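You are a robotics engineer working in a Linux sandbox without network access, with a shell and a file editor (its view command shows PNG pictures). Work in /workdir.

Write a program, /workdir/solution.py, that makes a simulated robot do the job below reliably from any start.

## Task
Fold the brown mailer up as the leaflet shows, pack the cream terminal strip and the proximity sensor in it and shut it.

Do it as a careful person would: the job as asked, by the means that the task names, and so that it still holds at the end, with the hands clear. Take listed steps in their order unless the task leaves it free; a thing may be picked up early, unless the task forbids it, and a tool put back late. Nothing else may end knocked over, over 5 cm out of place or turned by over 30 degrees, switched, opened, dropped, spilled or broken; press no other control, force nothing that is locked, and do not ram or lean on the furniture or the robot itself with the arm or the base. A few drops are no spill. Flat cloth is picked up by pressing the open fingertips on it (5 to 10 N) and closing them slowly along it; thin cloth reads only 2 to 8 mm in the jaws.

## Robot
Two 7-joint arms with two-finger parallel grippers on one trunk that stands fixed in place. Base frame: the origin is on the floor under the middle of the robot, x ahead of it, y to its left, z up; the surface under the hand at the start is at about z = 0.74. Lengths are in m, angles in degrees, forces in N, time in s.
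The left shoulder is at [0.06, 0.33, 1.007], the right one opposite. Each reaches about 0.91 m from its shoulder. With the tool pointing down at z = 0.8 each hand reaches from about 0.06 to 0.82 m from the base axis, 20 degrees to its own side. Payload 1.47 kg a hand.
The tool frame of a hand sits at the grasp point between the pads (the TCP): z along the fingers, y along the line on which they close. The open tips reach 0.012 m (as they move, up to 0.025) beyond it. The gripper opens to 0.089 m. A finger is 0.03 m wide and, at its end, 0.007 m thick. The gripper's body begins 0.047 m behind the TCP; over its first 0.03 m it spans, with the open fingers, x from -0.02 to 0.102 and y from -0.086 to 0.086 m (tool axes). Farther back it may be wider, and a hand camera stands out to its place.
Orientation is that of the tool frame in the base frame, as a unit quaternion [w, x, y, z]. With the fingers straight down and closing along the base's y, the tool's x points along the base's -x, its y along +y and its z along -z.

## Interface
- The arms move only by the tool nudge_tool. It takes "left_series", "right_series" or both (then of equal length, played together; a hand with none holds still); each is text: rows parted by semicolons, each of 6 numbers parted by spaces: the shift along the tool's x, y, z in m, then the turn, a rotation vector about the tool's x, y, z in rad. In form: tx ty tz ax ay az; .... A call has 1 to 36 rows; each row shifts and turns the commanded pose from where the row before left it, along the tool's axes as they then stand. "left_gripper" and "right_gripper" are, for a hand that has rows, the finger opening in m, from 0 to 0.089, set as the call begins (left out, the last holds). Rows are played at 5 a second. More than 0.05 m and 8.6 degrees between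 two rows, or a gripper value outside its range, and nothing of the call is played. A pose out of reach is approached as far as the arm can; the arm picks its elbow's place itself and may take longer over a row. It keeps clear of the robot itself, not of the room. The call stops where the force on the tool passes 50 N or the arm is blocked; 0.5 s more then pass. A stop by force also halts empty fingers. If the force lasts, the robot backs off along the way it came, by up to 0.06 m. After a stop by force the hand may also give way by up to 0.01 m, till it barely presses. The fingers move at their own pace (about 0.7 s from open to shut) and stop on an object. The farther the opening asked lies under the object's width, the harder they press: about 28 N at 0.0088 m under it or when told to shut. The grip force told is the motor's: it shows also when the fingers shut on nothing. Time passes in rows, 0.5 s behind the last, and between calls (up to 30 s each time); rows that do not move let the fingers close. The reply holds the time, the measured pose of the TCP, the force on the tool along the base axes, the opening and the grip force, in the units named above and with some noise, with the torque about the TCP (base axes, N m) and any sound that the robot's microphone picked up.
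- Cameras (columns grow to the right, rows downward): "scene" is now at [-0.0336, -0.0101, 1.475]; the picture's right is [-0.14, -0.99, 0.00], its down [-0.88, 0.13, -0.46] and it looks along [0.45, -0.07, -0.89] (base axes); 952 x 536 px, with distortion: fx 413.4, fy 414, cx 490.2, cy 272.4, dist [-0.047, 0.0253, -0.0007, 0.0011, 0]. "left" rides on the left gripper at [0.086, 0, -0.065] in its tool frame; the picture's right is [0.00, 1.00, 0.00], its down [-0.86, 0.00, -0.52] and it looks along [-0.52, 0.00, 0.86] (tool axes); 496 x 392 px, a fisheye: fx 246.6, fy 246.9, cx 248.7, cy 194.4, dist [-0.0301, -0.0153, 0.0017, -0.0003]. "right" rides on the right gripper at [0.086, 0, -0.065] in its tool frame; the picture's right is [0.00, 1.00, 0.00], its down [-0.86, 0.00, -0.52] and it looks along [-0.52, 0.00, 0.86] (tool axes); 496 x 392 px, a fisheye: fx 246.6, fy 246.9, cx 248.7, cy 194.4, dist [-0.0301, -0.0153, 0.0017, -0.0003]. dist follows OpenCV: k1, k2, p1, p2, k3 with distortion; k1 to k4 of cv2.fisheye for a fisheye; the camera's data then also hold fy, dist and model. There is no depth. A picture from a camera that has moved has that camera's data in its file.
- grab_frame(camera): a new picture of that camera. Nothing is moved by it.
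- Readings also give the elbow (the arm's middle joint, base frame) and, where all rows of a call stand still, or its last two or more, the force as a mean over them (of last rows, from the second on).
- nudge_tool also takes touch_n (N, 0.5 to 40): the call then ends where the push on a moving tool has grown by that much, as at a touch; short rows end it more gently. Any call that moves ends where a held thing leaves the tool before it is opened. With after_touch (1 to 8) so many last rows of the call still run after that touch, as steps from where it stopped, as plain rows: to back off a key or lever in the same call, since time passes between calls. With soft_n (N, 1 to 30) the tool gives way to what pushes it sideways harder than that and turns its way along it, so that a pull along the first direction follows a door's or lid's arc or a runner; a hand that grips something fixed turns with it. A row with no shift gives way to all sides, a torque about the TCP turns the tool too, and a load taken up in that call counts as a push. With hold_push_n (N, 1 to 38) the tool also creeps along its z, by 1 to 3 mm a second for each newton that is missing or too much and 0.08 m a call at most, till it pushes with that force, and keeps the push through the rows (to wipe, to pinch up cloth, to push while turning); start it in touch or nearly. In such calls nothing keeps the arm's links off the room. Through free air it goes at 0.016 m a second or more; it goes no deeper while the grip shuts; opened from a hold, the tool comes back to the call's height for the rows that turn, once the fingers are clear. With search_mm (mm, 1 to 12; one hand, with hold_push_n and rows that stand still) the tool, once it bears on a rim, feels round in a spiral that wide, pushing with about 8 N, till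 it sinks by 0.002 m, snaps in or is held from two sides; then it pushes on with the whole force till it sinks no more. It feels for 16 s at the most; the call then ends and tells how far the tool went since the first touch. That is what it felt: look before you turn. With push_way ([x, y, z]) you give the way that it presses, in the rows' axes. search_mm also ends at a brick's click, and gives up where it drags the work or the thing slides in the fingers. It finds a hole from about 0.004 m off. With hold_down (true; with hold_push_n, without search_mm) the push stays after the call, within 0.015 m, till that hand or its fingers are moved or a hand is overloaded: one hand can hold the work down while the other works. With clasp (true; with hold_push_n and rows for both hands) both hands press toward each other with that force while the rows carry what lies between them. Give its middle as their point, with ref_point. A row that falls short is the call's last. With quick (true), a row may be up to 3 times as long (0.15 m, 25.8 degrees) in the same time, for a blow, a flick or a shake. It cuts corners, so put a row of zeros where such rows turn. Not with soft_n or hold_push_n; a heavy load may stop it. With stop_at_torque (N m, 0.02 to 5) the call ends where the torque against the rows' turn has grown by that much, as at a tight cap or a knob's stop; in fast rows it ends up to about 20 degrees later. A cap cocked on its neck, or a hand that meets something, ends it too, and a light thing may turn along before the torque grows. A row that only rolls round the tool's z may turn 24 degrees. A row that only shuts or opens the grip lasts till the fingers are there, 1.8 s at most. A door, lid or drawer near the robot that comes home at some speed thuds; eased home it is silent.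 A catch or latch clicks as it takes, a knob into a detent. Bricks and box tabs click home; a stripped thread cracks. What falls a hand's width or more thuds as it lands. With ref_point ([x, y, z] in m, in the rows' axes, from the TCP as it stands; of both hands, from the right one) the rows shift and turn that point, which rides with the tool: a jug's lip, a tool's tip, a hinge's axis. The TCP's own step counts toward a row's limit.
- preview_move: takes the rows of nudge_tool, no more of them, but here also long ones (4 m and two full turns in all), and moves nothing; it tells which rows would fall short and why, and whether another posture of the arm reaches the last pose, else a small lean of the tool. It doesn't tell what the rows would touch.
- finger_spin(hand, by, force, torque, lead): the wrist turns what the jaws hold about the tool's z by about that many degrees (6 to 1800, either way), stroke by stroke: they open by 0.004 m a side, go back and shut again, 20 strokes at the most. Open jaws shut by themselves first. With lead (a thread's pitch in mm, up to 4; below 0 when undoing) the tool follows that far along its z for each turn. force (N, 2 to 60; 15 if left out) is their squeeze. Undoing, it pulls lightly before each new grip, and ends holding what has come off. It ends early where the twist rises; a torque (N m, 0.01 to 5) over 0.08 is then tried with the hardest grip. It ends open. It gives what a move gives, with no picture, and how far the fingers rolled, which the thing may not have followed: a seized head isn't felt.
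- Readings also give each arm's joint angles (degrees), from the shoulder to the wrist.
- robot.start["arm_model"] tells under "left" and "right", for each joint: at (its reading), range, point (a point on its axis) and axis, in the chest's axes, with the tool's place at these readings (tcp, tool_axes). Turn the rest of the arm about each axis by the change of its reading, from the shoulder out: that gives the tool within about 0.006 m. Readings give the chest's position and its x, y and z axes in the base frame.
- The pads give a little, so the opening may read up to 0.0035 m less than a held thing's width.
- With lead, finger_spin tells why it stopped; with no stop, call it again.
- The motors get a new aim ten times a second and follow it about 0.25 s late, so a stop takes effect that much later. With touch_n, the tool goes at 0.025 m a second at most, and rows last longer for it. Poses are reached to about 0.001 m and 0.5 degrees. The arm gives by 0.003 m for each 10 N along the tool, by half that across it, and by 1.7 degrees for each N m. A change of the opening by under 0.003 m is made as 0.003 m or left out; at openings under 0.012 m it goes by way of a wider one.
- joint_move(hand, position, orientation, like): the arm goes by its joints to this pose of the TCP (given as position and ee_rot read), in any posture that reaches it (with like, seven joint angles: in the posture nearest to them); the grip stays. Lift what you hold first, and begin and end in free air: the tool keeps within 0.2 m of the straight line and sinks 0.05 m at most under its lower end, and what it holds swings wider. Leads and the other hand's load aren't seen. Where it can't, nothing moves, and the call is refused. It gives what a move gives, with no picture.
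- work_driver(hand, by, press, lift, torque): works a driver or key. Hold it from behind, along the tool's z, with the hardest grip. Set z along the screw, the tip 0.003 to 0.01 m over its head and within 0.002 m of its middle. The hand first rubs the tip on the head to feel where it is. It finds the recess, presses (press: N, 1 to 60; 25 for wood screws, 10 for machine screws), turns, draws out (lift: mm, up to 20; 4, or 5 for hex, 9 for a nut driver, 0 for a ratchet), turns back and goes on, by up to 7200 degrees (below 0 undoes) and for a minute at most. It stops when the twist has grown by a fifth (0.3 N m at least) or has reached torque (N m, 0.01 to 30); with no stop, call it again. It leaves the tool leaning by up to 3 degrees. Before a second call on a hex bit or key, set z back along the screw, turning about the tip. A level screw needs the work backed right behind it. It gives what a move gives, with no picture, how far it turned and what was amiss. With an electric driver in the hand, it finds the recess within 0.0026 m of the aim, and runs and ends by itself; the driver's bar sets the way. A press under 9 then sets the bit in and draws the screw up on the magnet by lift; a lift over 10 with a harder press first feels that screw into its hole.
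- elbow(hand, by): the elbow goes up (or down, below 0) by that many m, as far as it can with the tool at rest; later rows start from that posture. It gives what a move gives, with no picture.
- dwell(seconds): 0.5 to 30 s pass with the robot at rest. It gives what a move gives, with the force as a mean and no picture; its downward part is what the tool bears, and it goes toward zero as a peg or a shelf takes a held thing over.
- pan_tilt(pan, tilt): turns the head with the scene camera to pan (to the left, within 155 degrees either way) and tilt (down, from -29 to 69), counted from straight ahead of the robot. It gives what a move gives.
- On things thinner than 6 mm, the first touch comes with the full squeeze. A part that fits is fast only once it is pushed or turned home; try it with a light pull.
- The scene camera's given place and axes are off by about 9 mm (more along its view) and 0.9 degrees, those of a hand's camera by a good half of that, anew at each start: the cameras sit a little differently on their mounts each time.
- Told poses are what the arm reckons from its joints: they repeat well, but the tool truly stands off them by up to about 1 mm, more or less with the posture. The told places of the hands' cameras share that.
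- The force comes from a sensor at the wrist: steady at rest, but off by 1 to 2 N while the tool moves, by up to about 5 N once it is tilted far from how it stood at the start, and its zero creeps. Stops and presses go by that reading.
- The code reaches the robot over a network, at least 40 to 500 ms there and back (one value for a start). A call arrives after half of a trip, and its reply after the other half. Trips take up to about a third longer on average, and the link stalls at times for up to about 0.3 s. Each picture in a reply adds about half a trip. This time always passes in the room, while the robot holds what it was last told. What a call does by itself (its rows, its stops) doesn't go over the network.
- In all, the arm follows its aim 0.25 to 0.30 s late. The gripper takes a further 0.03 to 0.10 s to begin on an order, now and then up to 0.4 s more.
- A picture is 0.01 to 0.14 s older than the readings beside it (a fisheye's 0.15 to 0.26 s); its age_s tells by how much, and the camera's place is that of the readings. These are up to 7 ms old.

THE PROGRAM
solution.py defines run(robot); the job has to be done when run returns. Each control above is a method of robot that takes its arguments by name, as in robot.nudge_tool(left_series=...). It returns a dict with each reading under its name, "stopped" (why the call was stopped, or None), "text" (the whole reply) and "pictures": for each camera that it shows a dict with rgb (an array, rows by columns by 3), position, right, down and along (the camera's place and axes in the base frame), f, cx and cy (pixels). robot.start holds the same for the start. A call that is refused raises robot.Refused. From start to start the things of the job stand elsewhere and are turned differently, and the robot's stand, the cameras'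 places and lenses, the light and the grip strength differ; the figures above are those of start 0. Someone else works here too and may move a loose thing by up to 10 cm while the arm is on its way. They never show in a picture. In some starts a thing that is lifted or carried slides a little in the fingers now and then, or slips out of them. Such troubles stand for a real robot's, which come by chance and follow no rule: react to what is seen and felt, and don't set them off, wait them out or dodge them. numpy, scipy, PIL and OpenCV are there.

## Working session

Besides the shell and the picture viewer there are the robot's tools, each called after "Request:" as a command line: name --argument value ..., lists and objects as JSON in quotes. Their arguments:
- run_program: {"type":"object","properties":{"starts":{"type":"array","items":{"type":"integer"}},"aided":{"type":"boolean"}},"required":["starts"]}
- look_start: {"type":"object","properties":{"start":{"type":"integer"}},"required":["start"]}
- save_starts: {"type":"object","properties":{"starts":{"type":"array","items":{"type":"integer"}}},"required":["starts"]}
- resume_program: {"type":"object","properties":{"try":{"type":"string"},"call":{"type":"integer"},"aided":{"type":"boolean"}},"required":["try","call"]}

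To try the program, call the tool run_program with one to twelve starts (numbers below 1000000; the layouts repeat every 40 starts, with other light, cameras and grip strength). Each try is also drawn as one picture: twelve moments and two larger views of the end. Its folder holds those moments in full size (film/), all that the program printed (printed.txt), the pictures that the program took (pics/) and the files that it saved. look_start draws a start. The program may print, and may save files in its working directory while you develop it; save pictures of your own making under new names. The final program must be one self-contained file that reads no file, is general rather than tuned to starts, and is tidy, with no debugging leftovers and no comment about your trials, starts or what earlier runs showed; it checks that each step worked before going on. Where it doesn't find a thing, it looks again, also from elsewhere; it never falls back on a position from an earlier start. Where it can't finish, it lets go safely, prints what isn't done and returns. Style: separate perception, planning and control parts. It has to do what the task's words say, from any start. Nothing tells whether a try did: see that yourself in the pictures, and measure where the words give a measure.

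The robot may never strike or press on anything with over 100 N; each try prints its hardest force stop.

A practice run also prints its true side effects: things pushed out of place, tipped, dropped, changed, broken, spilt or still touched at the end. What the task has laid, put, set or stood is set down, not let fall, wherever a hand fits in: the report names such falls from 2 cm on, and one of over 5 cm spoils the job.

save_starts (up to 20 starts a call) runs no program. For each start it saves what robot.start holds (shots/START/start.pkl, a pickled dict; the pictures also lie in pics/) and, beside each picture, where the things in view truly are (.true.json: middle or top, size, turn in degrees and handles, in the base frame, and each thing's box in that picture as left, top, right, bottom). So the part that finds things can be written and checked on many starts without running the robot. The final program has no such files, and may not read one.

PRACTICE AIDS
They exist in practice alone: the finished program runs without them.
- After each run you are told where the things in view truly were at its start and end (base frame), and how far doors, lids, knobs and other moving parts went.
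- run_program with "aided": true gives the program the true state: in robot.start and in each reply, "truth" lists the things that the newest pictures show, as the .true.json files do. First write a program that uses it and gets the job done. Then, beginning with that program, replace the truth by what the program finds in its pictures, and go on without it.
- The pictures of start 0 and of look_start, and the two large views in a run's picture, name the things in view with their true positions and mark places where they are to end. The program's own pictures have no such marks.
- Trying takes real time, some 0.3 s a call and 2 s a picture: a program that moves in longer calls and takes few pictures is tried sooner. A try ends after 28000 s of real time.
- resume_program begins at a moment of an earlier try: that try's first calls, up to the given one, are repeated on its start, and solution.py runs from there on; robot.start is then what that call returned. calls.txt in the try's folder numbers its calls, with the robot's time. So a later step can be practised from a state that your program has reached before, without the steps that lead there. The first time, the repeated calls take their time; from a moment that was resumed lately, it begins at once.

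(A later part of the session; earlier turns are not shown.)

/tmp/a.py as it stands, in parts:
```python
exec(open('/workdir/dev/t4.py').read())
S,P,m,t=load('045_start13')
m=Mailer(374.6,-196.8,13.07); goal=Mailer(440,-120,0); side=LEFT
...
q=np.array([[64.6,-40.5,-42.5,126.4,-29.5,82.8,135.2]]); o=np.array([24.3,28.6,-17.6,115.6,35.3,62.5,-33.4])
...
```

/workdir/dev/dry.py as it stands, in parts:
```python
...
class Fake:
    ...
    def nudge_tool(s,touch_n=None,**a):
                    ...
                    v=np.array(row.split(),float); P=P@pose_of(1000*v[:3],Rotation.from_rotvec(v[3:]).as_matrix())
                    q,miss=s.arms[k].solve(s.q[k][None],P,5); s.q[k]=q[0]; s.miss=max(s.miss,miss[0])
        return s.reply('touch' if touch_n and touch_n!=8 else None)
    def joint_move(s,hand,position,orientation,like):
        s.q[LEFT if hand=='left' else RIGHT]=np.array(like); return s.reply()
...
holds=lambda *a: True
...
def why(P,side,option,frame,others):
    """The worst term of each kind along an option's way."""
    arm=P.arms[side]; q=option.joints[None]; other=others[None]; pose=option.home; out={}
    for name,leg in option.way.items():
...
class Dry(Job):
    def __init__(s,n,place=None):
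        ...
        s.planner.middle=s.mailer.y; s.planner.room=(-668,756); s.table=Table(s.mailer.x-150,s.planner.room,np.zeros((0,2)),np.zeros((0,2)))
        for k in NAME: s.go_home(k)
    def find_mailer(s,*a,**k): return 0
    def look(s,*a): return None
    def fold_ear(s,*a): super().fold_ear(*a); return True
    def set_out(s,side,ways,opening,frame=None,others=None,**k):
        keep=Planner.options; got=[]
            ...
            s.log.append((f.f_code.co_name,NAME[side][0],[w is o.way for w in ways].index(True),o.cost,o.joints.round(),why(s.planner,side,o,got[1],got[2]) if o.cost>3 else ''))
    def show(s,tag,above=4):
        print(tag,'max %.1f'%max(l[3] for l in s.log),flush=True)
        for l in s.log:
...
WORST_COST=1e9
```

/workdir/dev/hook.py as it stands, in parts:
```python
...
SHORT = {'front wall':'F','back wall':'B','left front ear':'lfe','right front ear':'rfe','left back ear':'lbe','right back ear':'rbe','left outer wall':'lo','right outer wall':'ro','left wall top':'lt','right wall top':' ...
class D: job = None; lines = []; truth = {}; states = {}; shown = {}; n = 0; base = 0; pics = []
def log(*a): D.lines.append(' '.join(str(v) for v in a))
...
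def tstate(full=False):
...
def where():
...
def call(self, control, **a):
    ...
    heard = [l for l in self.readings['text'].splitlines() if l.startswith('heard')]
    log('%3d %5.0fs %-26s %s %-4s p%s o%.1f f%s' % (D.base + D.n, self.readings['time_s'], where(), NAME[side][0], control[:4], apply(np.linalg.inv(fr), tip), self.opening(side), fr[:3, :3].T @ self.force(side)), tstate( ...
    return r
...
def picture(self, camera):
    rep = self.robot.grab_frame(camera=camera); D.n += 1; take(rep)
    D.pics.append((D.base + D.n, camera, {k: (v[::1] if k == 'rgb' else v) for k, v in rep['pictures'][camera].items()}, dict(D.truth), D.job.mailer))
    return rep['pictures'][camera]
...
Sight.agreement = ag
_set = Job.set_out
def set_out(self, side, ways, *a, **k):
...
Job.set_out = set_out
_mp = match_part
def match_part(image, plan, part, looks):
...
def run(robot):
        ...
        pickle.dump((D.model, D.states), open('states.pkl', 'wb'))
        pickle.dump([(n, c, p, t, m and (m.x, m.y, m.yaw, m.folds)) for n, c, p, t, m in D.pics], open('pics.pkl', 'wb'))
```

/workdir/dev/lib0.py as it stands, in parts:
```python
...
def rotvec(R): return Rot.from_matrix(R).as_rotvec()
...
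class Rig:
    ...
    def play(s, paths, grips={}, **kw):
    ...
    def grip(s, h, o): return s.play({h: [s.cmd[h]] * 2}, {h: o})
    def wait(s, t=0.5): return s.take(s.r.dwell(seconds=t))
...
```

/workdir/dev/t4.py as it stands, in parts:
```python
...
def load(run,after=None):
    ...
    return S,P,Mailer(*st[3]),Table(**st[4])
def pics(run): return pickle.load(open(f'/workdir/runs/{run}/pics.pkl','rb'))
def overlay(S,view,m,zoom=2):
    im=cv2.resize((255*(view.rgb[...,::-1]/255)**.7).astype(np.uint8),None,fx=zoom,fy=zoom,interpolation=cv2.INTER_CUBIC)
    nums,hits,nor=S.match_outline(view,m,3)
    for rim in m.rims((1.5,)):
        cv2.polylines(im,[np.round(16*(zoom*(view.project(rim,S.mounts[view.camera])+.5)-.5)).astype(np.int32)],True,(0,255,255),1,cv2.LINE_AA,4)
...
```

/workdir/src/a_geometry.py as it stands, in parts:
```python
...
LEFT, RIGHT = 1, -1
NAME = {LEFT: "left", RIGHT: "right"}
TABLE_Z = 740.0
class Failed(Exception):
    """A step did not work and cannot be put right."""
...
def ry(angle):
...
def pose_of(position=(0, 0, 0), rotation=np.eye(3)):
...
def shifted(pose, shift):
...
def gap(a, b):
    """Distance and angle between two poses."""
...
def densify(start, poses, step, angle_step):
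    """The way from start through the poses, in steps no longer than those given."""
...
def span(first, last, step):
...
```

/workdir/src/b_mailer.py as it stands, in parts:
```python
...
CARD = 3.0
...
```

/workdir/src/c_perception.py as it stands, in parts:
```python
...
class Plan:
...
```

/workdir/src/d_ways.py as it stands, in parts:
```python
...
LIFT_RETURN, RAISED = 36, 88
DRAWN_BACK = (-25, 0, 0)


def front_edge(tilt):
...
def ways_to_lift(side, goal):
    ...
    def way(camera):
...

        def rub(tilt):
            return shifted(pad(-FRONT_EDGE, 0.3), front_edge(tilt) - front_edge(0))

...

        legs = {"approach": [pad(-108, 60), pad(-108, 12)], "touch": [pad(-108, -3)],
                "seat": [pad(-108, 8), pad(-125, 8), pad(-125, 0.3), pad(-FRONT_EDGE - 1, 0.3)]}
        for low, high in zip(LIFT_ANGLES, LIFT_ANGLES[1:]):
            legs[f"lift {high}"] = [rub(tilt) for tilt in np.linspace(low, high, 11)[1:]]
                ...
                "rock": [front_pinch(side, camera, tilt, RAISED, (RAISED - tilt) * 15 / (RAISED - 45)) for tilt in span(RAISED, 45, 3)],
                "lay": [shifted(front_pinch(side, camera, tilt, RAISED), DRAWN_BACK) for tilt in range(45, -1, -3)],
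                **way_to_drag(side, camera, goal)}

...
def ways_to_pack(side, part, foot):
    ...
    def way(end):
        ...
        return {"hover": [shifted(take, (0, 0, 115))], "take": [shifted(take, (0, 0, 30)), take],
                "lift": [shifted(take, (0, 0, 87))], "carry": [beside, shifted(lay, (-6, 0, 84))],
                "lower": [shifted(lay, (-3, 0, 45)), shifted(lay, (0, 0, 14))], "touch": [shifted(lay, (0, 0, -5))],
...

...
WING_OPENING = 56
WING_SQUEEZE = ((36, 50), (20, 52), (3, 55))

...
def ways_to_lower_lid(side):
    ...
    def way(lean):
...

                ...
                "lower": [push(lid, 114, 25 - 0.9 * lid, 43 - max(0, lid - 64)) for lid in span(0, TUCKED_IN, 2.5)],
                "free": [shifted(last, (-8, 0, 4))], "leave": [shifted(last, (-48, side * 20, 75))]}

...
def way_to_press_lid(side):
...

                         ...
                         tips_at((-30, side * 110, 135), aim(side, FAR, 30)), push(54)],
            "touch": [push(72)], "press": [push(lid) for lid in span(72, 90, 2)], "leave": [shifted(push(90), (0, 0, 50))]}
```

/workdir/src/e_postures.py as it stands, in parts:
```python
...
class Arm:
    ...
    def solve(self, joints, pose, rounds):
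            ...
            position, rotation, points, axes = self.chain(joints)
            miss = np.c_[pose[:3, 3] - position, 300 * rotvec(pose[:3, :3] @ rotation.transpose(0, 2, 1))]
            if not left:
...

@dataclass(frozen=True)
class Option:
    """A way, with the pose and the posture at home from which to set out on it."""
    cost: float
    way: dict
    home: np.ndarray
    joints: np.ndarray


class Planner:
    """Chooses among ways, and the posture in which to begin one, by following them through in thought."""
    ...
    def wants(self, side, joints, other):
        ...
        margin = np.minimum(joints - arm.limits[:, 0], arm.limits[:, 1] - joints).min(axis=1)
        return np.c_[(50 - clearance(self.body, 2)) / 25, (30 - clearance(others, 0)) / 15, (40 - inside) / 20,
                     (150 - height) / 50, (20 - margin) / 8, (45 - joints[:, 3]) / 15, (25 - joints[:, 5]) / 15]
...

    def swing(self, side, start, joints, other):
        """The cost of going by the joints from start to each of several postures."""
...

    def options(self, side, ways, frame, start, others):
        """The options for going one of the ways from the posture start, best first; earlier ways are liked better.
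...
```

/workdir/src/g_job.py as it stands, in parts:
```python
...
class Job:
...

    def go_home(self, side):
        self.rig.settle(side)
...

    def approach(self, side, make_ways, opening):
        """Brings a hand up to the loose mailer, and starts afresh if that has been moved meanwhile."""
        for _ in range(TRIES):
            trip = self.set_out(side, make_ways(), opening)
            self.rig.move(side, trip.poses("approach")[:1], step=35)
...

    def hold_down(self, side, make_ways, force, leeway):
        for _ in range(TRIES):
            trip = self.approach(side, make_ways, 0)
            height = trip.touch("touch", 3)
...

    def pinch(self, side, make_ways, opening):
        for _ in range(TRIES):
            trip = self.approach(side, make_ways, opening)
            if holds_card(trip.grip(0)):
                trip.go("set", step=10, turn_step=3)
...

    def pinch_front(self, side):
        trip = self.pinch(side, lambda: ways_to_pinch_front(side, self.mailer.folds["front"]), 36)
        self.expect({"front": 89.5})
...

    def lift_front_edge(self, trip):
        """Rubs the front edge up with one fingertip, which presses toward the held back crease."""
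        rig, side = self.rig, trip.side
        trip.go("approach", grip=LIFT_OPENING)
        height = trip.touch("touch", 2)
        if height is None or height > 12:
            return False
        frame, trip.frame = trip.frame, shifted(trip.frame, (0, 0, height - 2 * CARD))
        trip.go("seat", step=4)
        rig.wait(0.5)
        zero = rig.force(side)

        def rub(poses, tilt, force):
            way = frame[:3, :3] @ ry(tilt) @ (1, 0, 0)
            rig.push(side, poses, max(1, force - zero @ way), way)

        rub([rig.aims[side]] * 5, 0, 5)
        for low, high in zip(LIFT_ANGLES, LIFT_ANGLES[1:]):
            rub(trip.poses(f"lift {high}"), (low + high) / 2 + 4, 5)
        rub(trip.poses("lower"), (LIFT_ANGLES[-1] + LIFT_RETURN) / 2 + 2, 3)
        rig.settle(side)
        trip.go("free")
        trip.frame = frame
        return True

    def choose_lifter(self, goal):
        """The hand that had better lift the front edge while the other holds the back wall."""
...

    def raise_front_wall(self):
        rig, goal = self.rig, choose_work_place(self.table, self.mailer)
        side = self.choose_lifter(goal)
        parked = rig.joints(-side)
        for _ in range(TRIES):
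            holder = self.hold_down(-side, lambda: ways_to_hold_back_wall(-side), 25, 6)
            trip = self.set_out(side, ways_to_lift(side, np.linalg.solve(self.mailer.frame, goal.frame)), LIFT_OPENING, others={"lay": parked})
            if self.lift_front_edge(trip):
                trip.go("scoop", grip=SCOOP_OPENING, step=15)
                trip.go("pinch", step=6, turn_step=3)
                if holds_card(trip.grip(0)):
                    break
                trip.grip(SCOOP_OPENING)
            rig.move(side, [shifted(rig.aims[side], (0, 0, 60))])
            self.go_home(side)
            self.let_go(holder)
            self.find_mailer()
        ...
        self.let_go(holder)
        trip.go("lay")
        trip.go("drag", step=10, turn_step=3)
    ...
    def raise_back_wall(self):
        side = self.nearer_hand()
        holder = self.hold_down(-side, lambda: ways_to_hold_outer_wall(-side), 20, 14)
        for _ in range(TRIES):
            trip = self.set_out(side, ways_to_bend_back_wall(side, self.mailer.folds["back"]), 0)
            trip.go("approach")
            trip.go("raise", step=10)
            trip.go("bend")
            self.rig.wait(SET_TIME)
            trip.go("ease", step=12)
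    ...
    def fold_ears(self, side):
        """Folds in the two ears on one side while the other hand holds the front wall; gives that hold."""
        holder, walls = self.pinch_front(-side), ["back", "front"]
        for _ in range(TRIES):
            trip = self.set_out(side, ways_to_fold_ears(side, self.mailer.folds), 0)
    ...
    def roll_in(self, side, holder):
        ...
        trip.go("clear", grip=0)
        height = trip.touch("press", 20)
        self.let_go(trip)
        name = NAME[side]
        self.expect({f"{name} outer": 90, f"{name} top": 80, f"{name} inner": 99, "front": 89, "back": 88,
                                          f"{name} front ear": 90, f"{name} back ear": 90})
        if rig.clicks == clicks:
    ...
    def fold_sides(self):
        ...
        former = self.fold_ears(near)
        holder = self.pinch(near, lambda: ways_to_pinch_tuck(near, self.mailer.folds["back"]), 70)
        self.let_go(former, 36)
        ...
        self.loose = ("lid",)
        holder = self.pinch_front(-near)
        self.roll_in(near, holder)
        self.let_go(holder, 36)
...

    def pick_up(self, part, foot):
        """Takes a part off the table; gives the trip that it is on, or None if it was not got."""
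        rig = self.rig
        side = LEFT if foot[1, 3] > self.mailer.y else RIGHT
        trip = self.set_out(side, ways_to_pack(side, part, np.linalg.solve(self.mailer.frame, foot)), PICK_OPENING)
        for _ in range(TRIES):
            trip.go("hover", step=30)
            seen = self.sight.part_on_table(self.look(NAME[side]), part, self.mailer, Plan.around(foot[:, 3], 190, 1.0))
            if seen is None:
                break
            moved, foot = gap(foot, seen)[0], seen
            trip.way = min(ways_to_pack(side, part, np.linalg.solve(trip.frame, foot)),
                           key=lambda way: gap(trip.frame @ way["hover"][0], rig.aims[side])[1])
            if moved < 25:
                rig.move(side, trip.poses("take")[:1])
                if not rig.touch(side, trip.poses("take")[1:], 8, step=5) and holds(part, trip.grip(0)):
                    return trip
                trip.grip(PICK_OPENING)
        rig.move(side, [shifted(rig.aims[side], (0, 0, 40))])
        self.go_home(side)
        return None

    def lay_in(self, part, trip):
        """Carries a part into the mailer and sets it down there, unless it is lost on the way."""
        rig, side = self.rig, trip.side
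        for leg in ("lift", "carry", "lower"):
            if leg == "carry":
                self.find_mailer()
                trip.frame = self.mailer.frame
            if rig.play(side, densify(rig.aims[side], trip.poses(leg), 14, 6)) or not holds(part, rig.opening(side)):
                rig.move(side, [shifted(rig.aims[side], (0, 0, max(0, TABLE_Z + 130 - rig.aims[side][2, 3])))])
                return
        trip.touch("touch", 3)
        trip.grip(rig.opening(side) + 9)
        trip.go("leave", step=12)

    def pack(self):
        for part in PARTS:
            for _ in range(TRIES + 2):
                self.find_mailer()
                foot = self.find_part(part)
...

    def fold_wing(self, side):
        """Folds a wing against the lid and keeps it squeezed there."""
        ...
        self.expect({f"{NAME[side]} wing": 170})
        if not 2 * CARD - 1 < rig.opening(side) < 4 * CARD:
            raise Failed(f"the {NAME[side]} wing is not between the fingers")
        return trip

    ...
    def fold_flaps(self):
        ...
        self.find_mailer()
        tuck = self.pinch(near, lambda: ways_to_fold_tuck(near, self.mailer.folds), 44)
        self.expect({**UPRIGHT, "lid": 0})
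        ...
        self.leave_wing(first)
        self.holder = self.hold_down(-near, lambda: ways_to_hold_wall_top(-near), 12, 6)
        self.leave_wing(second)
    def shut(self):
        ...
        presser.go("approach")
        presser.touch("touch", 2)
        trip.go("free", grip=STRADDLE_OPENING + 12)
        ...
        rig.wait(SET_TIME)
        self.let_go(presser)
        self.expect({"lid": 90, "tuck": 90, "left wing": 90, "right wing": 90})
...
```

```bash
cd /workdir; for r in runs/04[45]_*; do echo $r; grep -A4 "lift_front_edge/touch" $r/log.txt | cut -c1-125 | sed 's/lift_front_edge//'; done; grep -h "hold_down  \|press_down" runs/045*/log.txt | cut -c1-110
```

```text
runs/044_start0
 40    75s /touch      r nudg p[-87.8 -29.4   4.8] o39.6 f[-0.2  0.1  0.9] T(331 31 z1 y12.0 t0) STOP stopped 
 41    78s /seat       r nudg p[-98.8 -27.4   2.3] o39.6 f[-0.3 -0.1 -0.1] T(331 31 z1 y12.0 t0) 
 42    79s             r dwel p[-98.8 -27.3   2.3] o39.6 f[-0.1 -0.1 -0.2] T(331 31 z1 y12.0 t0) 
 43    81s             r nudg p[-97.  -27.6   2. ] o40.8 f[-5.2 -0.7  2.2] T(332 31 z1 y12.0 t0) 
 44    84s             r nudg p[-93.6 -28.2  31. ] o40.4 f[-5.1 -1.8 -0.1] T(334 31 z9 y13.0 t8) F=3 B=8 
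runs/044_start16
 40    82s /touch      r nudg p[-88.7 -28.6   5. ] o40.3 f[ 0.5  0.  -0.1] T(597 31 z1 y18.0 t0) STOP stopped 
 41    85s /seat       r nudg p[-99.  -27.5   2.4] o40.3 f[-0.3 -0.   1.1] T(597 31 z1 y18.0 t0) 
 42    86s             r dwel p[-99.  -27.4   2.4] o40.3 f[-0.1 -0.2  0.8] T(597 31 z1 y18.0 t0) 
 43    88s             r nudg p[-96.4 -27.6   2.2] o41.1 f[-4.6 -0.3  1.9] T(598 30 z1 y18.0 t0) 
 44    91s             r nudg p[-93.2 -27.8  31.1] o41.1 f[-4.8 -2.  -0.1] T(599 31 z9 y18.0 t8) F=3 B=8 
runs/044_start20
 40    94s /touch      l nudg p[-86.9  27.1   5. ] o40.3 f[-0.1  0.2  0.3] T(376 -201 z1 y-36.0 t0) STOP stopp
 41    97s /seat       l nudg p[-98.6  27.1   2.1] o40.3 f[-1.8  0.4  0.3] T(377 -201 z1 y-36.0 t0) 
 42    98s             l dwel p[-98.1  27.1   2.4] o40.8 f[-1.9  0.7 -0.1] T(377 -201 z1 y-35.0 t0) 
 43   100s             l nudg p[-95.9  27.2   2. ] o41.1 f[-5.4  1.2  1.7] T(379 -202 z1 y-35.0 t0) 
 44   103s             l nudg p[-91.8  27.4  30.7] o41.6 f[-7.6  1.9  0.2] T(380 -203 z9 y-35.0 t8) F=4 B=8 
runs/044_start6
 40    78s /touch      r nudg p[-88.4 -28.    5.3] o40.5 f[ 0.1 -0.6  1.5] T(386 -53 z1 y-3.0 t0) STOP stopped
 41    80s /seat       r nudg p[-98.6 -26.8   2.6] o40.5 f[-0.9 -0.2 -0.4] T(386 -53 z1 y-3.0 t0) 
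 42    82s             r dwel p[-98.6 -26.8   2.6] o40.5 f[-1.1 -0.3 -0.6] T(386 -53 z1 y-3.0 t0) 
 43    84s             r nudg p[-97.4 -26.9   2.6] o41.3 f[-5.7 -0.9  1.1] T(387 -53 z1 y-3.0 t0) 
 44    86s             r nudg p[-93.9 -27.5  32. ] o41.5 f[-6.9 -0.5 -0.2] T(388 -54 z9 y-3.0 t8) F=4 B=8 
runs/045_start13
 46    85s /touch      l nudg p[-87.9  27.5   5.1] o40.5 f[ 0.1 -0.   0.1] T(375 -197 z1 y13.0 t0) STOP stoppe
 47    89s /seat       l nudg p[-98.3  26.4   2.5] o40.8 f[-2.1  0.5 -0.6] T(375 -197 z1 y13.0 t0) 
 48    90s             l dwel p[-97.6  26.1   2.4] o40.8 f[-2.1  0.4 -0.5] T(376 -197 z1 y13.0 t0) 
 49    92s             l nudg p[-94.9  26.3   2.6] o41.1 f[-5.2  0.3 -0.3] T(378 -196 z1 y13.0 t0) 
 50    94s             l nudg p[-91.3  26.6  31.5] o41.7 f[-7.2  1.8  0. ] T(379 -196 z9 y13.0 t8) F=4 B=8 
runs/045_start16
 46    87s /touch      r nudg p[-87.1 -28.4   5. ] o40.3 f[ 0.1 -0.1  0.3] T(597 30 z1 y18.0 t0) STOP stopped 
 47    90s /seat       r nudg p[-98.5 -26.8   2.4] o40.3 f[ 0.3 -0.3  0. ] T(597 30 z1 y18.0 t0) 
 48    91s             r dwel p[-98.2 -26.9   2.2] o40.3 f[-0.3  0.7  1. ] T(598 30 z1 y18.0 t0) 
 49    93s             r nudg p[-96.2 -27.8   2.2] o41.1 f[-5.2 -1.3  2.9] T(598 30 z1 y18.0 t0) 
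 50    96s             r nudg p[-92.9 -27.8  30.5] o41.1 f[-5.7 -1.6  0.3] T(599 31 z9 y18.0 t8) F=3 B=8 
runs/045_start30
 46    82s /touch      r nudg p[-87.4 -26.2   5.1] o40.2 f[-0.1  0.3 -0.2] T(462 -250 z1 y24.0 t0) STOP stoppe
 47    84s /seat       r nudg p[-98.9 -28.1   2.3] o40.2 f[-2.1  0.2 -0.8] T(462 -250 z1 y24.0 t0) 
 48    86s             r dwel p[-98.8 -28.1   2.4] o40.6 f[-2.7 -0.3 -0.9] T(462 -250 z1 y24.0 t0) 
 49    87s             r nudg p[-97.4 -28.4   2. ] o41.3 f[-7.2 -1.   1.8] T(463 -250 z1 y24.0 t0) 
 50    90s             r nudg p[-93.7 -28.2  32. ] o41.3 f[-7.2 -0.7  0.3] T(464 -249 z9 y24.0 t8) F=4 B=8 
runs/045_start6
 46    83s /touch      r nudg p[-86.8 -25.8   5.5] o40.5 f[ 0.2 -0.6  0.6] T(387 -53 z1 y-3.0 t0) STOP stopped
 47    86s /seat       r nudg p[-98.1 -27.4   2.8] o40.5 f[-0.9 -0.3  0.1] T(387 -53 z1 y-3.0 t0) 
 48    87s             r dwel p[-98.1 -27.3   2.9] o40.5 f[-0.8 -0.1 -0.2] T(387 -53 z1 y-3.0 t0) 
 49    89s             r nudg p[-96.9 -27.4   2.9] o41.3 f[-6.  -0.6  2.6] T(387 -54 z1 y-3.0 t0) 
 50    91s             r nudg p[-93.4 -28.4  31.5] o41.5 f[-6.4 -1.2 -0.1] T(388 -55 z9 y-3.0 t8) F=4 B=8 
runs/045_start8
 46    76s /touch      l nudg p[-89.3  29.7   5. ] o40.3 f[-0.2  0.1  0.5] T(313 -92 z1 y-9.0 t0) STOP stopped
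 47    79s /seat       l nudg p[-98.4  26.2   2.9] o40.3 f[-0.4 -0.1  0.9] T(313 -92 z1 y-9.0 t0) 
 48    80s             l dwel p[-98.4  26.2   3. ] o40.3 f[ 0.1 -0.3  1.1] T(313 -92 z1 y-9.0 t0) 
 49    81s             l nudg p[-95.5  25.7   4.4] o41.1 f[-3.3  0.3  5.3] T(313 -92 z1 y-9.0 t0) 
 50    84s             l nudg p[-74.   26.7  30.5] o40.3 f[ 0.1  0.3 -0.1] T(313 -92 z1 y-9.0 t0) 
--
 76   139s /touch      l nudg p[-86.   25.5   5.2] o40.0 f[-0.   0.1  0.2] T(314 -91 z1 y-8.0 t0) STOP stopped
 77   142s /seat       l nudg p[-98.8  26.5   2.6] o40.3 f[-1.1 -0.6 -0.1] T(314 -91 z1 y-8.0 t0) 
 78   143s             l dwel p[-98.6  26.4   2.6] o40.3 f[-1.9 -0.3 -0.1] T(314 -91 z1 y-8.0 t0) 
 79   144s             l nudg p[-97.4  27.1   2.6] o41.1 f[-6.2  0.8  1.2] T(315 -91 z1 y-9.0 t0) 
 80   147s             l nudg p[-93.2  27.7  32. ] o41.1 f[-6.9  1.3  0.2] T(316 -90 z9 y-9.0 t8) F=4 B=8 
 41    71s hold_down                  r nudg p[99.5 -9.   6.7] o0.0 f[-8.2 -0.4 24.2] T(375 -197 z1 y13.0 t0) 
 41    73s hold_down                  l nudg p[100.6   6.6   6.4] o0.0 f[-6.7  6.3 23.9] T(597 31 z1 y18.0 t0)
 81   186s hold_down                  l nudg p[  0.7 142.1   9.6] o0.0 f[-5.5  4.9 20.2] T(500 -1 z1 y0.0 t0) 
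 41    70s hold_down                  l nudg p[100.4   3.6   6.4] o0.0 f[-3.8  8.5 23.2] T(462 -249 z1 y24.0 t
 81   182s hold_down                  l nudg p[  1.5 140.7  10. ] o0.0 f[-6.   2.7 19.4] T(471 -79 z0 y0.0 t0)
308   741s hold_down                  l nudg p[-33.   86.   68.5] o0.0 f[-4.8  3.  11.9] T(472 -80 z1 y-3.0 t0
 41    67s hold_down                  l nudg p[100.    6.4   6.3] o0.0 f[-6.5  8.1 25.5] T(387 -53 z1 y-3.0 t0
 81   187s hold_down                  r nudg p[  -0.2 -143.2   10. ] o0.0 f[-6.1 -1.9 18.9] T(433 14 z1 y6.0 t
 41    62s hold_down                  r nudg p[96.9 -7.3  6.3] o0.0 f[-5.8 -8.1 26.9] T(313 -92 z1 y-9.0 t0) 
 71   127s hold_down                  r nudg p[99.5 -8.5  6.3] o0.0 f[-4.3 -7.  24.1] T(314 -91 z1 y-8.0 t0) 
111   238s hold_down                  l nudg p[  1.3 144.2   9.8] o0.0 f[-6.8  3.2 19.9] T(435 -74 z1 y0.0 t0)
```

```bash
cd /workdir; python3 - <<'E'
p='/workdir/src/e_postures.py'; s=open(p).read()
s=s.replace('''            miss = np.c_[pose[:3, 3] - position, 300 * rotvec(pose[:3, :3] @ rotation.transpose(0, 2, 1))]''',
'''            miss = np.c_[pose[..., :3, 3] - position, 300 * rotvec(pose[..., :3, :3] @ rotation.transpose(0, 2, 1))]''')
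i=s.index('@dataclass(frozen=True)\nclass Option'); j=s.index('class Planner')
s=s[:i]+'''@dataclass(frozen=True)
class Option:
    """A way, with the arm's posture at home as it sets out and its posture at work, before it leaves."""
    cost: float
    way: dict
    at_home: np.ndarray
    at_work: np.ndarray


'''+s[j:]
s=s.replace("(30 - clearance(others, 0)) / 15","(45 - clearance(others, 0)) / 12")
i=s.index('    def swing(self')
s=s[:i]+'''    def stages(self, side, start, joints, count):
        """Even stages from start to each of several postures, with the tool on a straight line: poses, postures, misses."""
        arm, shares = self.arms[side], np.linspace(0, 1, count + 1)[:, None, None]
        between = (start + shares * (joints - start)).reshape(-1, 7)
        position, rotation = arm.chain(between)[:2]
        first, *_, last = position.reshape(count + 1, -1, 3)
        poses = np.tile(np.eye(4), (len(between), 1, 1))
        poses[:, :3, :3], poses[:, :3, 3] = rotation, (first + shares * (last - first)).reshape(-1, 3)
        return poses, *arm.solve(between, poses, 4)

    def swing(self, side, start, joints, other):
        """The cost of going by the joints from start to each of several postures."""
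        _, stages, miss = self.stages(side, start, joints, 8)
        strain = (self.strain(side, stages, other) + 2 * miss).reshape(-1, len(joints))
        return strain.max(axis=0) - strain[0] + np.linalg.norm(joints - start, axis=1) / 1000

    def follow(self, side, joints, start, poses, other):
        """Takes several postures from the pose start through others: their worst strain, their travel, their ends."""
        worst, travel = np.zeros((2, len(joints)))
        for pose in densify(start, poses, 40, 10):
            moved, miss = self.arms[side].solve(joints, pose, 3)
            travel += np.linalg.norm(moved - joints, axis=1)
            joints = moved
            worst = np.maximum(worst, self.strain(side, joints, other) + 2 * miss)
        return worst, travel, joints

    def options(self, side, ways, frame, start, others):
        """The options for going one of the ways from the posture start, best first; earlier ways are liked better.

        others tells how the other arm stands, from which leg on; None names the way out from home.
        """
        found = []
        for number, way in enumerate(ways):
            legs = {name: [frame @ pose for pose in leg] for name, leg in way.items()}
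            first, *_, last = sum(legs.values(), [])
            pose, other = self.home(side, first[:3, :3]), others[None]
            at_home = at_work = joints = self.arms[side].postures(pose)
            if not len(at_home):
                continue
            costs, worst = self.swing(side, start, at_home, other) + number / 2, 0
            for name, leg in {**legs, "home": [self.home(side, last[:3, :3])]}.items():
                other, at_work = others.get(name, other), joints if name == "leave" else at_work
                strain, travel, joints = self.follow(side, joints, pose, leg, other)
                costs, worst, pose = costs + travel / 600, np.maximum(worst, strain), leg[-1]
            found += [Option(cost, way, *postures) for cost, *postures in zip(costs + worst, at_home, at_work)]
        return sorted(found, key=lambda option: option.cost)

    def making_room(self, side, options, ways, frame, other):
        """The best of a holding hand's options, ranked together with what the other hand then has to do beside it."""
        ranked = []
        for option in options[:16]:
            if ranked and option.cost > min(best.cost for best in ranked) - 1:
                break
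            beside = self.options(-side, ways, frame, other, {None: option.at_work, UNHELD: option.at_home})
            ranked.append(replace(option, cost=option.cost + min((best.cost for best in beside), default=np.inf)))
        return sorted(ranked, key=lambda option: option.cost)
'''
open(p,'w').write(s)

p='/workdir/src/d_ways.py'; s=open(p).read()
s=s.replace('''DRAWN_BACK = (-25, 0, 0)
''','''DRAWN_BACK = (-25, 0, 0)
UNHELD = "lay"
''')
s=s.replace('''                "lay": [shifted(front_pinch''','''                UNHELD: [shifted(front_pinch''')
s=s.replace('pad(-125, 0.3), pad(-FRONT_EDGE - 1, 0.3)]}','pad(-125, 0), pad(-FRONT_EDGE - 1, 0)]}').replace("pad(-FRONT_EDGE, 0.3)","pad(-FRONT_EDGE, 0)")
s=s.replace('''"free": [shifted(last, (-8, 0, 4))], "leave": [shifted(last, (-48, side * 20, 75))]}''','''"leave": [shifted(last, (-10, 0, 10)), shifted(last, (-48, side * 20, 75))]}''')
s=s.replace('''"touch": [push(72)], "press": [push(lid) for lid in span(72, 90, 2)], "leave": [shifted(push(90), (0, 0, 50))]}''',
 '''"take over": [push(lid) for lid in span(54, 74, 2)], "press": [push(lid) for lid in span(74, 96, 2)],
            "leave": [shifted(push(90), (0, 0, 50))]}''')
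s=s.replace("WING_SQUEEZE = ((36, 50), (20, 52), (3, 55))","WING_SQUEEZE = ((36, 50), (24, 52), (15, 53))")
open(p,'w').write(s)

p='/workdir/src/g_job.py'; s=open(p).read()
def sub(a,b,new):
    global s
    i=s.index(a); j=s.index(b,i); s=s[:i]+new+s[j:]
sub('    def options(self','    def go_home','''    def options(self, side, ways, frame, others=None, beside=None):
        """A hand's options; beside are the ways of the other hand, if that is to work while this one holds."""
        joints, other = self.rig.joints(side), self.rig.joints(-side)
        options = self.planner.options(side, ways, frame, joints, {None: other, **(others or {})})
        return self.planner.making_room(side, options, beside, frame, other) if beside else options

    def swing(self, side, joints):
        """Changes an arm's posture, in stages so short that the tool strays little."""
        start = self.rig.joints(side)
        poses, postures, _ = self.planner.stages(side, start, joints[None], 1 + int(abs(joints - start)[:6].max() / 70))
        for pose, posture in zip(poses[1:], postures[1:]):
            self.rig.swing(side, pose, posture)

    def set_out(self, side, ways, opening, frame=None, **planning):
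        """Chooses a way and swings the arm, at home, into the posture for it."""
        frame = self.mailer.frame if frame is None else frame
        trouble = "no posture suits its way"
        for option in self.options(side, ways, frame, **planning)[:4]:
            if option.cost < WORST_COST:
                try:
                    self.swing(side, option.at_home)
                except Failed as failure:
                    trouble = failure
                    continue
                self.rig.grip(side, opening)
                return Trip(self.rig, side, option.way, frame)
        raise Failed(f"the {NAME[side]} hand cannot set out: {trouble}")

''')
s=s.replace("def approach(self, side, make_ways, opening):","def approach(self, side, make_ways, opening, beside):")
s=s.replace("trip = self.set_out(side, make_ways(), opening)","trip = self.set_out(side, make_ways(), opening, beside=beside())")
s=s.replace("def hold_down(self, side, make_ways, force, leeway):","def hold_down(self, side, make_ways, force, leeway, beside):")
s=s.replace("trip = self.approach(side, make_ways, 0)","trip = self.approach(side, make_ways, 0, beside)")
s=s.replace("def pinch(self, side, make_ways, opening):","def pinch(self, side, make_ways, opening, beside):")
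s=s.replace("trip = self.approach(side, make_ways, opening)\n","trip = self.approach(side, make_ways, opening, beside)\n")
s=s.replace('''    def pinch_front(self, side):
        trip = self.pinch(side, lambda: ways_to_pinch_front(side, self.mailer.folds["front"]), 36)''','''    def pinch_front(self, side, beside):
        trip = self.pinch(side, lambda: ways_to_pinch_front(side, self.mailer.folds["front"]), 36, beside)''')
sub('''        trip.go("approach", grip=LIFT_OPENING)''','''        for low, high in zip(LIFT''','''        trip.go("approach", grip=LIFT_OPENING)
        rig.wait(0.5)
        zero = rig.force(side)
        height = trip.touch("touch", 2)
        if height is None or height > 12:
            return False
        frame, trip.frame = trip.frame, shifted(trip.frame, (0, 0, height - 2 * CARD))

        def rub(poses, tilt, force):
            way = frame[:3, :3] @ ry(tilt) @ (1, 0, 0)
            rig.push(side, poses, max(1, force - zero @ way), way)

        for _ in range(TRIES):
            trip.go("seat", step=4)
            rub([rig.aims[side]] * 5, 0, 5.5)
            if (rig.force(side) - zero)[2] < 4:
                break
            rig.settle(side)
            trip.frame = shifted(trip.frame, (0, 0, -0.6))
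''')
sub('    def choose_lifter','''            if self.lift_front_edge''','''    def raise_front_wall(self):
        rig, goal = self.rig, choose_work_place(self.table, self.mailer)

        def lifts(side):
            return ways_to_lift(side, np.linalg.solve(self.mailer.frame, goal.frame))

        def cost(side):
            options = self.options(-side, ways_to_hold_back_wall(-side), self.mailer.frame, beside=lifts(side))
            return min((option.cost for option in options), default=np.inf)

        side = min(NAME, key=cost)
        parked = rig.joints(-side)
        for _ in range(TRIES):
            holder = self.hold_down(-side, lambda: ways_to_hold_back_wall(-side), 25, 6, lambda: lifts(side))
            trip = self.set_out(side, lifts(side), LIFT_OPENING, others={UNHELD: parked})
''')
s=s.replace('trip.go("lay")','trip.go(UNHELD)')
s=s.replace('''        side = self.nearer_hand()
        holder = self.hold_down(-side, lambda: ways_to_hold_outer_wall(-side), 20, 14)
        for _ in range(TRIES):
            trip = self.set_out(side, ways_to_bend_back_wall(side, self.mailer.folds["back"]), 0)''','''        side = self.nearer_hand()

        def bends():
            return ways_to_bend_back_wall(side, self.mailer.folds["back"])

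        holder = self.hold_down(-side, lambda: ways_to_hold_outer_wall(-side), 20, 14, bends)
        for _ in range(TRIES):
            trip = self.set_out(side, bends(), 0)''')
s=s.replace('''        holder, walls = self.pinch_front(-side), ["back", "front"]
''','''        holder = self.pinch_front(-side, lambda: ways_to_fold_ears(side, self.mailer.folds))
        walls = ["back", "front"]
''')
s=s.replace('''self.mailer.folds["back"]), 70)''','''self.mailer.folds["back"]), 70, lambda: ways_to_roll_in(-near))''')
s=s.replace("holder = self.pinch_front(-near)\n","holder = self.pinch_front(-near, lambda: ways_to_roll_in(near))\n")
s=s.replace('''        height = trip.touch("press", 20)
''','''        trip.touch("press", 20)
''')
s=s.replace('''{f"{name} outer": 90, f"{name} top": 80, f"{name} inner": 99, "front": 89, "back": 88,
                                          f"{name} front ear"''','''{f"{name} outer": 90, f"{name} top": 85, f"{name} inner": 94, "front": 89, "back": 89,
                     f"{name} front ear"''')
s=s.replace("ways_to_fold_tuck(near, self.mailer.folds), 44)","ways_to_fold_tuck(near, self.mailer.folds), 44, lambda: ways_to_fold_wing(-near))")
s=s.replace("ways_to_hold_wall_top(-near), 12, 6)","ways_to_hold_wall_top(-near), 12, 6, lambda: ways_to_lower_lid(near))")
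s=s.replace('''        if not 2 * CARD - 1 < rig.opening(side) < 4 * CARD:
            raise Failed(f"the {NAME[side]} wing is not between the fingers")
''','')
sub('''        presser.touch("touch", 2)''','''        self.let_go(presser)''','''        presser.go("take over", step=4)
        self.let_go(trip, STRADDLE_OPENING + 12)
        presser.touch("press", 10)
        rig.wait(SET_TIME)
''')
sub('    def pick_up','    def fold_wing','''    def pick_up(self, part, foot):
        """Takes a part off the table; gives the trip that it is on, or None if it was not got."""
        rig = self.rig
        side = LEFT if foot[1, 3] > self.mailer.y else RIGHT
        trip = self.set_out(side, ways_to_pack(side, part, np.linalg.solve(self.mailer.frame, foot)), PICK_OPENING)
        trip.go("hover", step=30)
        seen = self.sight.part_on_table(self.look(NAME[side]), part, self.mailer, Plan.around(foot[:, 3], 120, 1.0))
        if seen is not None:
            trip.way = min(ways_to_pack(side, part, np.linalg.solve(trip.frame, seen)),
                           key=lambda way: gap(trip.frame @ way["hover"][0], rig.aims[side])[1])
            if sum(gap(trip.poses("hover")[0], rig.aims[side])) < 40:
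                rig.move(side, trip.poses("take")[:1])
                self.look(NAME[side])
                if not rig.touch(side, trip.poses("take")[1:], 8, step=5) and holds(part, trip.grip(0)):
                    return trip
                trip.grip(PICK_OPENING)
                trip.go("hover")
        self.go_home(side)
        return None

    def lay_in(self, part, trip):
        """Carries a part into the mailer and sets it down there, unless it is lost on the way."""
        rig, side = self.rig, trip.side
        for leg in ("lift", "bring", "carry", "lower"):
            if leg == "carry":
                self.find_mailer()
                trip.frame = self.mailer.frame
            if rig.play(side, densify(rig.aims[side], trip.poses(leg), 14, 6)) or not holds(part, rig.opening(side)):
                rig.move(side, [shifted(rig.aims[side], (0, 0, max(0, TABLE_Z + 130 - rig.aims[side][2, 3])))])
                return False
            self.look(NAME[side])
        trip.touch("touch", 3)
        trip.grip(rig.opening(side) + 9)
        trip.go("leave", step=12)
        self.look(NAME[side])
        return True

    def pack(self):
        for part in PARTS:
            for _ in range(2 * TRIES):
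                self.find_mailer()
                foot = self.find_part(part)
                if foot is None:
                    raise Failed(f"the {part.name} is not found")
                trip = self.pick_up(part, foot)
                if trip:
                    laid = self.lay_in(part, trip)
                    trip.go("inspect", grip=FULL_OPENING, step=30)
                    self.look(NAME[trip.side])
                    self.go_home(trip.side)
                    if laid:
                        break
            else:
                raise Failed(f"the {part.name} does not get into the mailer")

''')
open(p,'w').write(s)

p='/workdir/src/d_ways.py'; s=open(p).read()
s=s.replace('''"lift": [shifted(take, (0, 0, 87))], "carry": [beside, shifted(lay, (-6, 0, 84))],''','''"lift": [shifted(take, (0, 0, 87))], "bring": [beside], "carry": [shifted(lay, (-6, 0, 84))],''')
open(p,'w').write(s)

p='/workdir/dev/dry.py'; s=open(p).read()
s=s.replace("q=option.joints[None]; other=others[None]; pose=option.home","q=option.at_home[None]; other=others[None]; p0,R0,_,_=arm.chain(q); pose=pose_of(p0[0],R0[0])")
i=s.index("    def set_out(s"); j=s.index("    def show(")
s=s[:i]+'''    def options(s,*a,**k):
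        s.got=super().options(*a,**k); return s.got
    def set_out(s,side,ways,opening,frame=None,**k):
        f=sys._getframe(1)
        while f.f_code.co_name in('approach','hold_down','pinch'): f=f.f_back
        other=s.rig.joints(-side); s.fake.tag=f.f_code.co_name
        try: return super().set_out(side,ways,opening,frame,**k)
        finally:
            o=s.got[0]
            s.log.append((f.f_code.co_name,NAME[side][0],[w is o.way for w in ways].index(True),o.cost,o.at_home.round(),why(s.planner,side,o,s.mailer.frame if frame is None else frame,{None:other,**(k.get('others') or {})}) if o.cost>3 else ''))
'''+s[j:]
s=s.replace("s.miss=max(s.miss,miss[0])","s.watch(k,miss[0])").replace("    def joint_move(","""    def watch(s,k,miss):
        if not hasattr(s,'P'): return
        w=s.P.wants(k,s.q[k][None],s.q[-k])[0]
        for t,v in (('other',45-12*w[1]),('body',50-25*w[0]),('limit',20-8*w[4]),('miss',-miss)):
            if v<s.worst.get(t,(1e9,))[0]: s.worst[t]=(v,s.tag)
    def joint_move(""")
s=s.replace("        for k in NAME: s.go_home(k)\n","        for k in NAME: s.go_home(k)\n        s.fake.P=s.planner; s.fake.worst={}; s.fake.tag=''\n")
s=s.replace("print(tag,'max %.1f'%max(l[3] for l in s.log),flush=True)","print(tag,'max %.1f'%max(l[3] for l in s.log),' '.join('%s %.0f@%s'%(t,*v) for t,v in s.fake.worst.items()),flush=True)")
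open(p,'w').write(s)
p='/workdir/dev/hook.py'; s=open(p).read()
s=s.replace("""tstate(), ('STOP ' + str(r)[:90]) if r else '', *heard)""","""tstate(), ('STOP ' + str(r)[:60]) if r else '', *heard)
    D.joints.append((D.base + D.n, side, self.joints(side).round().tolist()))
    if 'out of reach' in self.readings['text']: log('       REACH', self.joints(LEFT), self.joints(RIGHT), [l for l in self.readings['text'].splitlines() if 'reach' in l])""")
s=s.replace("n = 0; base = 0; pics = []","n = 0; base = 0; pics = []; joints = []")
s=s.replace("{k: (v[::1] if k == 'rgb' else v) for k, v in rep['pictures'][camera].items()}, dict(D.truth), D.job.mailer))","{k: (cv2.imencode('.jpg', np.asarray(v), [1, 97, cv2.IMWRITE_JPEG_SAMPLING_FACTOR, cv2.IMWRITE_JPEG_SAMPLING_FACTOR_444])[1] if k == 'rgb' else v) for k, v in rep['pictures'][camera].items()}, dict(D.truth), D.job.mailer, where(), {s: (self.pose(s), self.opening(s)) for s in NAME}))")
s=s.replace("pickle.dump([(n, c, p, t, m and (m.x, m.y, m.yaw, m.folds)) for n, c, p, t, m in D.pics], open('pics.pkl', 'wb'))","pickle.dump([(n, c, p, t, m and (m.x, m.y, m.yaw, m.folds), w, h) for n, c, p, t, m, w, h in D.pics], open('pics.pkl', 'wb'))\n        pickle.dump(D.joints, open('joints.pkl', 'wb'))")
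i=s.index("_set = Job.set_out"); j=s.index("_mp = match_part")
s=s[:i]+'''_opt = Job.options
def options(self, side, ways, *a, **k):
    t = time.process_time(); o = _opt(self, side, ways, *a, **k)
    if o: log('       PLAN', NAME[side], 'way', [w is o[0].way for w in ways].index(True), 'cost %.1f' % o[0].cost, o[0].at_home.round(), 'cpu %.1f' % (time.process_time() - t))
    return o
Job.options = options
'''+s[j:]
open(p,'w').write(s)
p='/workdir/dev/t4.py'; s=open(p).read()
s=s.replace("def pics(run): return pickle.load(open(f'/workdir/runs/{run}/pics.pkl','rb'))","""def pics(run):
    out=pickle.load(open(f'/workdir/runs/{run}/pics.pkl','rb'))
    for o in out:
        if o[2]['rgb'].ndim<3: o[2]['rgb']=cv2.imdecode(o[2]['rgb'],1)
    return out""")
open(p,'w').write(s)
E
export OMP_NUM_THREADS=1 OPENBLAS_NUM_THREADS=1; sed -i 's/,6)$/,8)/; s/,m.yaw),4)/,m.yaw),8)/' /tmp/a.py; time (python3 /tmp/a.py 0 > /tmp/o0 2>&1 & python3 /tmp/a.py 1 > /tmp/o1 2>&1; wait); cat /tmp/o0 /tmp/o1 | sed 's/raise_front_wall/F/g'
```

```text
1 approach [ 89.  29. -23. 105.   8.  47. 166.] clear 72 (np.int64(7), np.int64(4))
2 seat [ 90.  34. -21. 106.  11.  41. 167.] clear 87 (np.int64(7), np.int64(0))
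3 lift 10 [ 89.  35. -21. 106.  11.  41. 166.] clear 93 (np.int64(7), np.int64(0))
4 lift 10 [ 89.  33. -22. 106.  10.  42. 166.] clear 87 (np.int64(7), np.int64(0))
5 lift 24 [ 89.  32. -22. 106.   9.  44. 166.] clear 81 (np.int64(7), np.int64(0))
6 lift 24 [ 89.  30. -23. 105.   9.  46. 166.] clear 77 (np.int64(7), np.int64(0))
7 lift 24 [ 89.  29. -24. 104.   8.  48. 166.] clear 66 (np.int64(7), np.int64(4))
8 lift 38 [ 89.  28. -24. 104.   8.  50. 165.] clear 53 (np.int64(7), np.int64(4))
9 lift 38 [ 88.  27. -25. 102.   7.  52. 165.] clear 41 (np.int64(7), np.int64(4))
10 lift 52 [ 87.  26. -25. 101.   7.  54. 164.] clear 29 (np.int64(7), np.int64(4))
11 lift 52 [ 86.  25. -25. 100.   7.  56. 163.] clear 19 (np.int64(7), np.int64(4))
12 lift 52 [ 85.  25. -26.  98.   7.  58. 161.] clear 7 (np.int64(7), np.int64(4))
13 lower [ 87.  25. -25. 100.   7.  56. 163.] clear 20 (np.int64(7), np.int64(4))
14 lower [ 88.  26. -25. 102.   7.  53. 164.] clear 36 (np.int64(7), np.int64(4))
15 scoop [ 96.  35. -27. 107.   0.  40. 175.] clear 71 (np.int64(7), np.int64(0))
16 scoop [ 95.  32. -29. 106.  -1.  44. 174.] clear 61 (np.int64(7), np.int64(0))
17 scoop [ 95.  29. -30. 105.  -1.  47. 172.] clear 63 (np.int64(7), np.int64(2))
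18 scoop [ 93.  28. -30. 103.  -1.  50. 170.] clear 45 (np.int64(7), np.int64(4))
19 scoop [ 89.  27. -31. 100.  -1.  53. 165.] clear 15 (np.int64(7), np.int64(4))
20 scoop [ 86.  28. -31.  97.   0.  54. 161.] clear -3 (np.int64(7), np.int64(4))
21 rock [ 76.  28. -26.  92.  13.  60. 150.] clear 4 (np.int64(7), np.int64(4))
22 rock [ 79.  24. -26. 100.  13.  52. 151.] clear 19 (np.int64(7), np.int64(4))
23 rock [ 81.  21. -25. 108.  15.  44. 151.] clear 40 (np.int64(7), np.int64(4))
24 rock [ 82.  19. -24. 114.  17.  36. 151.] clear 65 (np.int64(7), np.int64(4))
25 lay [ 86.  18. -23. 119.  16.  31. 155.] clear 83 (np.int64(7), np.int64(4))
26 lay [ 87.  20. -22. 120.  18.  27. 155.] clear 99 (np.int64(7), np.int64(4))
[[ 124.  -301.  1135.7]
 [ 187.9 -272.1 1264.4]
 [ 234.4 -268.5 1240.4]
 [ 336.5 -253.9 1232.3]
 [ 388.8 -255.9 1164.6]
 [ 441.2 -257.8 1096.9]
 [ 504.  -260.2 1015.6]
 [ 570.6 -275.7  982.5]
 [ 544.9 -251.2  919.8]
 [ 518.1 -225.7  854.6]
 [ 494.9 -203.6  798. ]
 [ 591.7 -190.   817.6]]
[[  62.7  280.4 1144.9]
 [  65.7  230.7 1282.6]
 [  87.9  186.1 1266.1]
 [ 130.    91.7 1265.7]
 [ 160.4   43.4 1201.8]
 [ 190.7   -4.9 1138. ]
 [ 227.2  -62.9 1061.4]
 [ 272.8 -120.6 1080.5]
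 [ 279.3 -138.2 1011. ]
 [ 286.2 -156.5  938.6]
 [ 292.1 -172.4  875.9]
 [ 269.4  -77.9  898.5]]
1 approach [ 89.  29. -23. 105.   8.  47. 166.] clear 72 (np.int64(7), np.int64(4))
2 seat [ 90.  34. -21. 106.  11.  41. 167.] clear 87 (np.int64(7), np.int64(0))
3 lift 10 [ 89.  35. -21. 106.  11.  41. 166.] clear 93 (np.int64(7), np.int64(0))
4 lift 10 [ 89.  33. -22. 106.  10.  42. 166.] clear 87 (np.int64(7), np.int64(0))
5 lift 24 [ 89.  32. -22. 106.   9.  44. 166.] clear 81 (np.int64(7), np.int64(0))
6 lift 24 [ 89.  30. -23. 105.   9.  46. 166.] clear 77 (np.int64(7), np.int64(0))
7 lift 24 [ 89.  29. -24. 104.   8.  48. 166.] clear 66 (np.int64(7), np.int64(4))
8 lift 38 [ 89.  28. -24. 104.   8.  50. 165.] clear 53 (np.int64(7), np.int64(4))
9 lift 38 [ 88.  27. -25. 102.   7.  52. 165.] clear 41 (np.int64(7), np.int64(4))
10 lift 52 [ 87.  26. -25. 101.   7.  54. 164.] clear 29 (np.int64(7), np.int64(4))
11 lift 52 [ 86.  25. -25. 100.   7.  56. 163.] clear 19 (np.int64(7), np.int64(4))
12 lift 52 [ 85.  25. -26.  98.   7.  58. 161.] clear 7 (np.int64(7), np.int64(4))
13 lower [ 87.  25. -25. 100.   7.  56. 163.] clear 20 (np.int64(7), np.int64(4))
14 lower [ 88.  26. -25. 102.   7.  53. 164.] clear 36 (np.int64(7), np.int64(4))
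15 scoop [ 96.  35. -27. 107.   0.  40. 175.] clear 71 (np.int64(7), np.int64(0))
16 scoop [ 95.  32. -29. 106.  -1.  44. 174.] clear 61 (np.int64(7), np.int64(0))
17 scoop [ 95.  29. -30. 105.  -1.  47. 172.] clear 63 (np.int64(7), np.int64(2))
18 scoop [ 93.  28. -30. 103.  -1.  50. 170.] clear 45 (np.int64(7), np.int64(4))
19 scoop [ 89.  27. -31. 100.  -1.  53. 165.] clear 15 (np.int64(7), np.int64(4))
20 scoop [ 86.  28. -31.  97.   0.  54. 161.] clear -3 (np.int64(7), np.int64(4))
21 rock [ 76.  28. -26.  92.  13.  60. 150.] clear 4 (np.int64(7), np.int64(4))
22 rock [ 79.  24. -26. 100.  13.  52. 151.] clear 19 (np.int64(7), np.int64(4))
23 rock [ 81.  21. -25. 108.  15.  44. 151.] clear 40 (np.int64(7), np.int64(4))
24 rock [ 82.  19. -24. 114.  17.  36. 151.] clear 65 (np.int64(7), np.int64(4))
25 lay [ 86.  18. -23. 119.  16.  31. 155.] clear 83 (np.int64(7), np.int64(4))
26 lay [ 87.  20. -22. 120.  18.  27. 155.] clear 99 (np.int64(7), np.int64(4))
[[ 124.  -301.  1135.7]
 [ 187.9 -272.1 1264.4]
 [ 234.4 -268.5 1240.4]
 [ 336.5 -253.9 1232.3]
 [ 388.8 -255.9 1164.6]
 [ 441.2 -257.8 1096.9]
 [ 504.  -260.2 1015.6]
 [ 570.6 -275.7  982.5]
 [ 544.9 -251.2  919.8]
 [ 518.1 -225.7  854.6]
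 [ 494.9 -203.6  798. ]
 [ 591.7 -190.   817.6]]
[[  62.7  280.4 1144.9]
 [  65.7  230.7 1282.6]
 [  87.9  186.1 1266.1]
 [ 130.    91.7 1265.7]
 [ 160.4   43.4 1201.8]
 [ 190.7   -4.9 1138. ]
 [ 227.2  -62.9 1061.4]
 [ 272.8 -120.6 1080.5]
 [ 279.3 -138.2 1011. ]
 [ 286.2 -156.5  938.6]
 [ 292.1 -172.4  875.9]
 [ 269.4  -77.9  898.5]]
real	0m0.835s
user	0m1.089s
sys	0m0.185s
```

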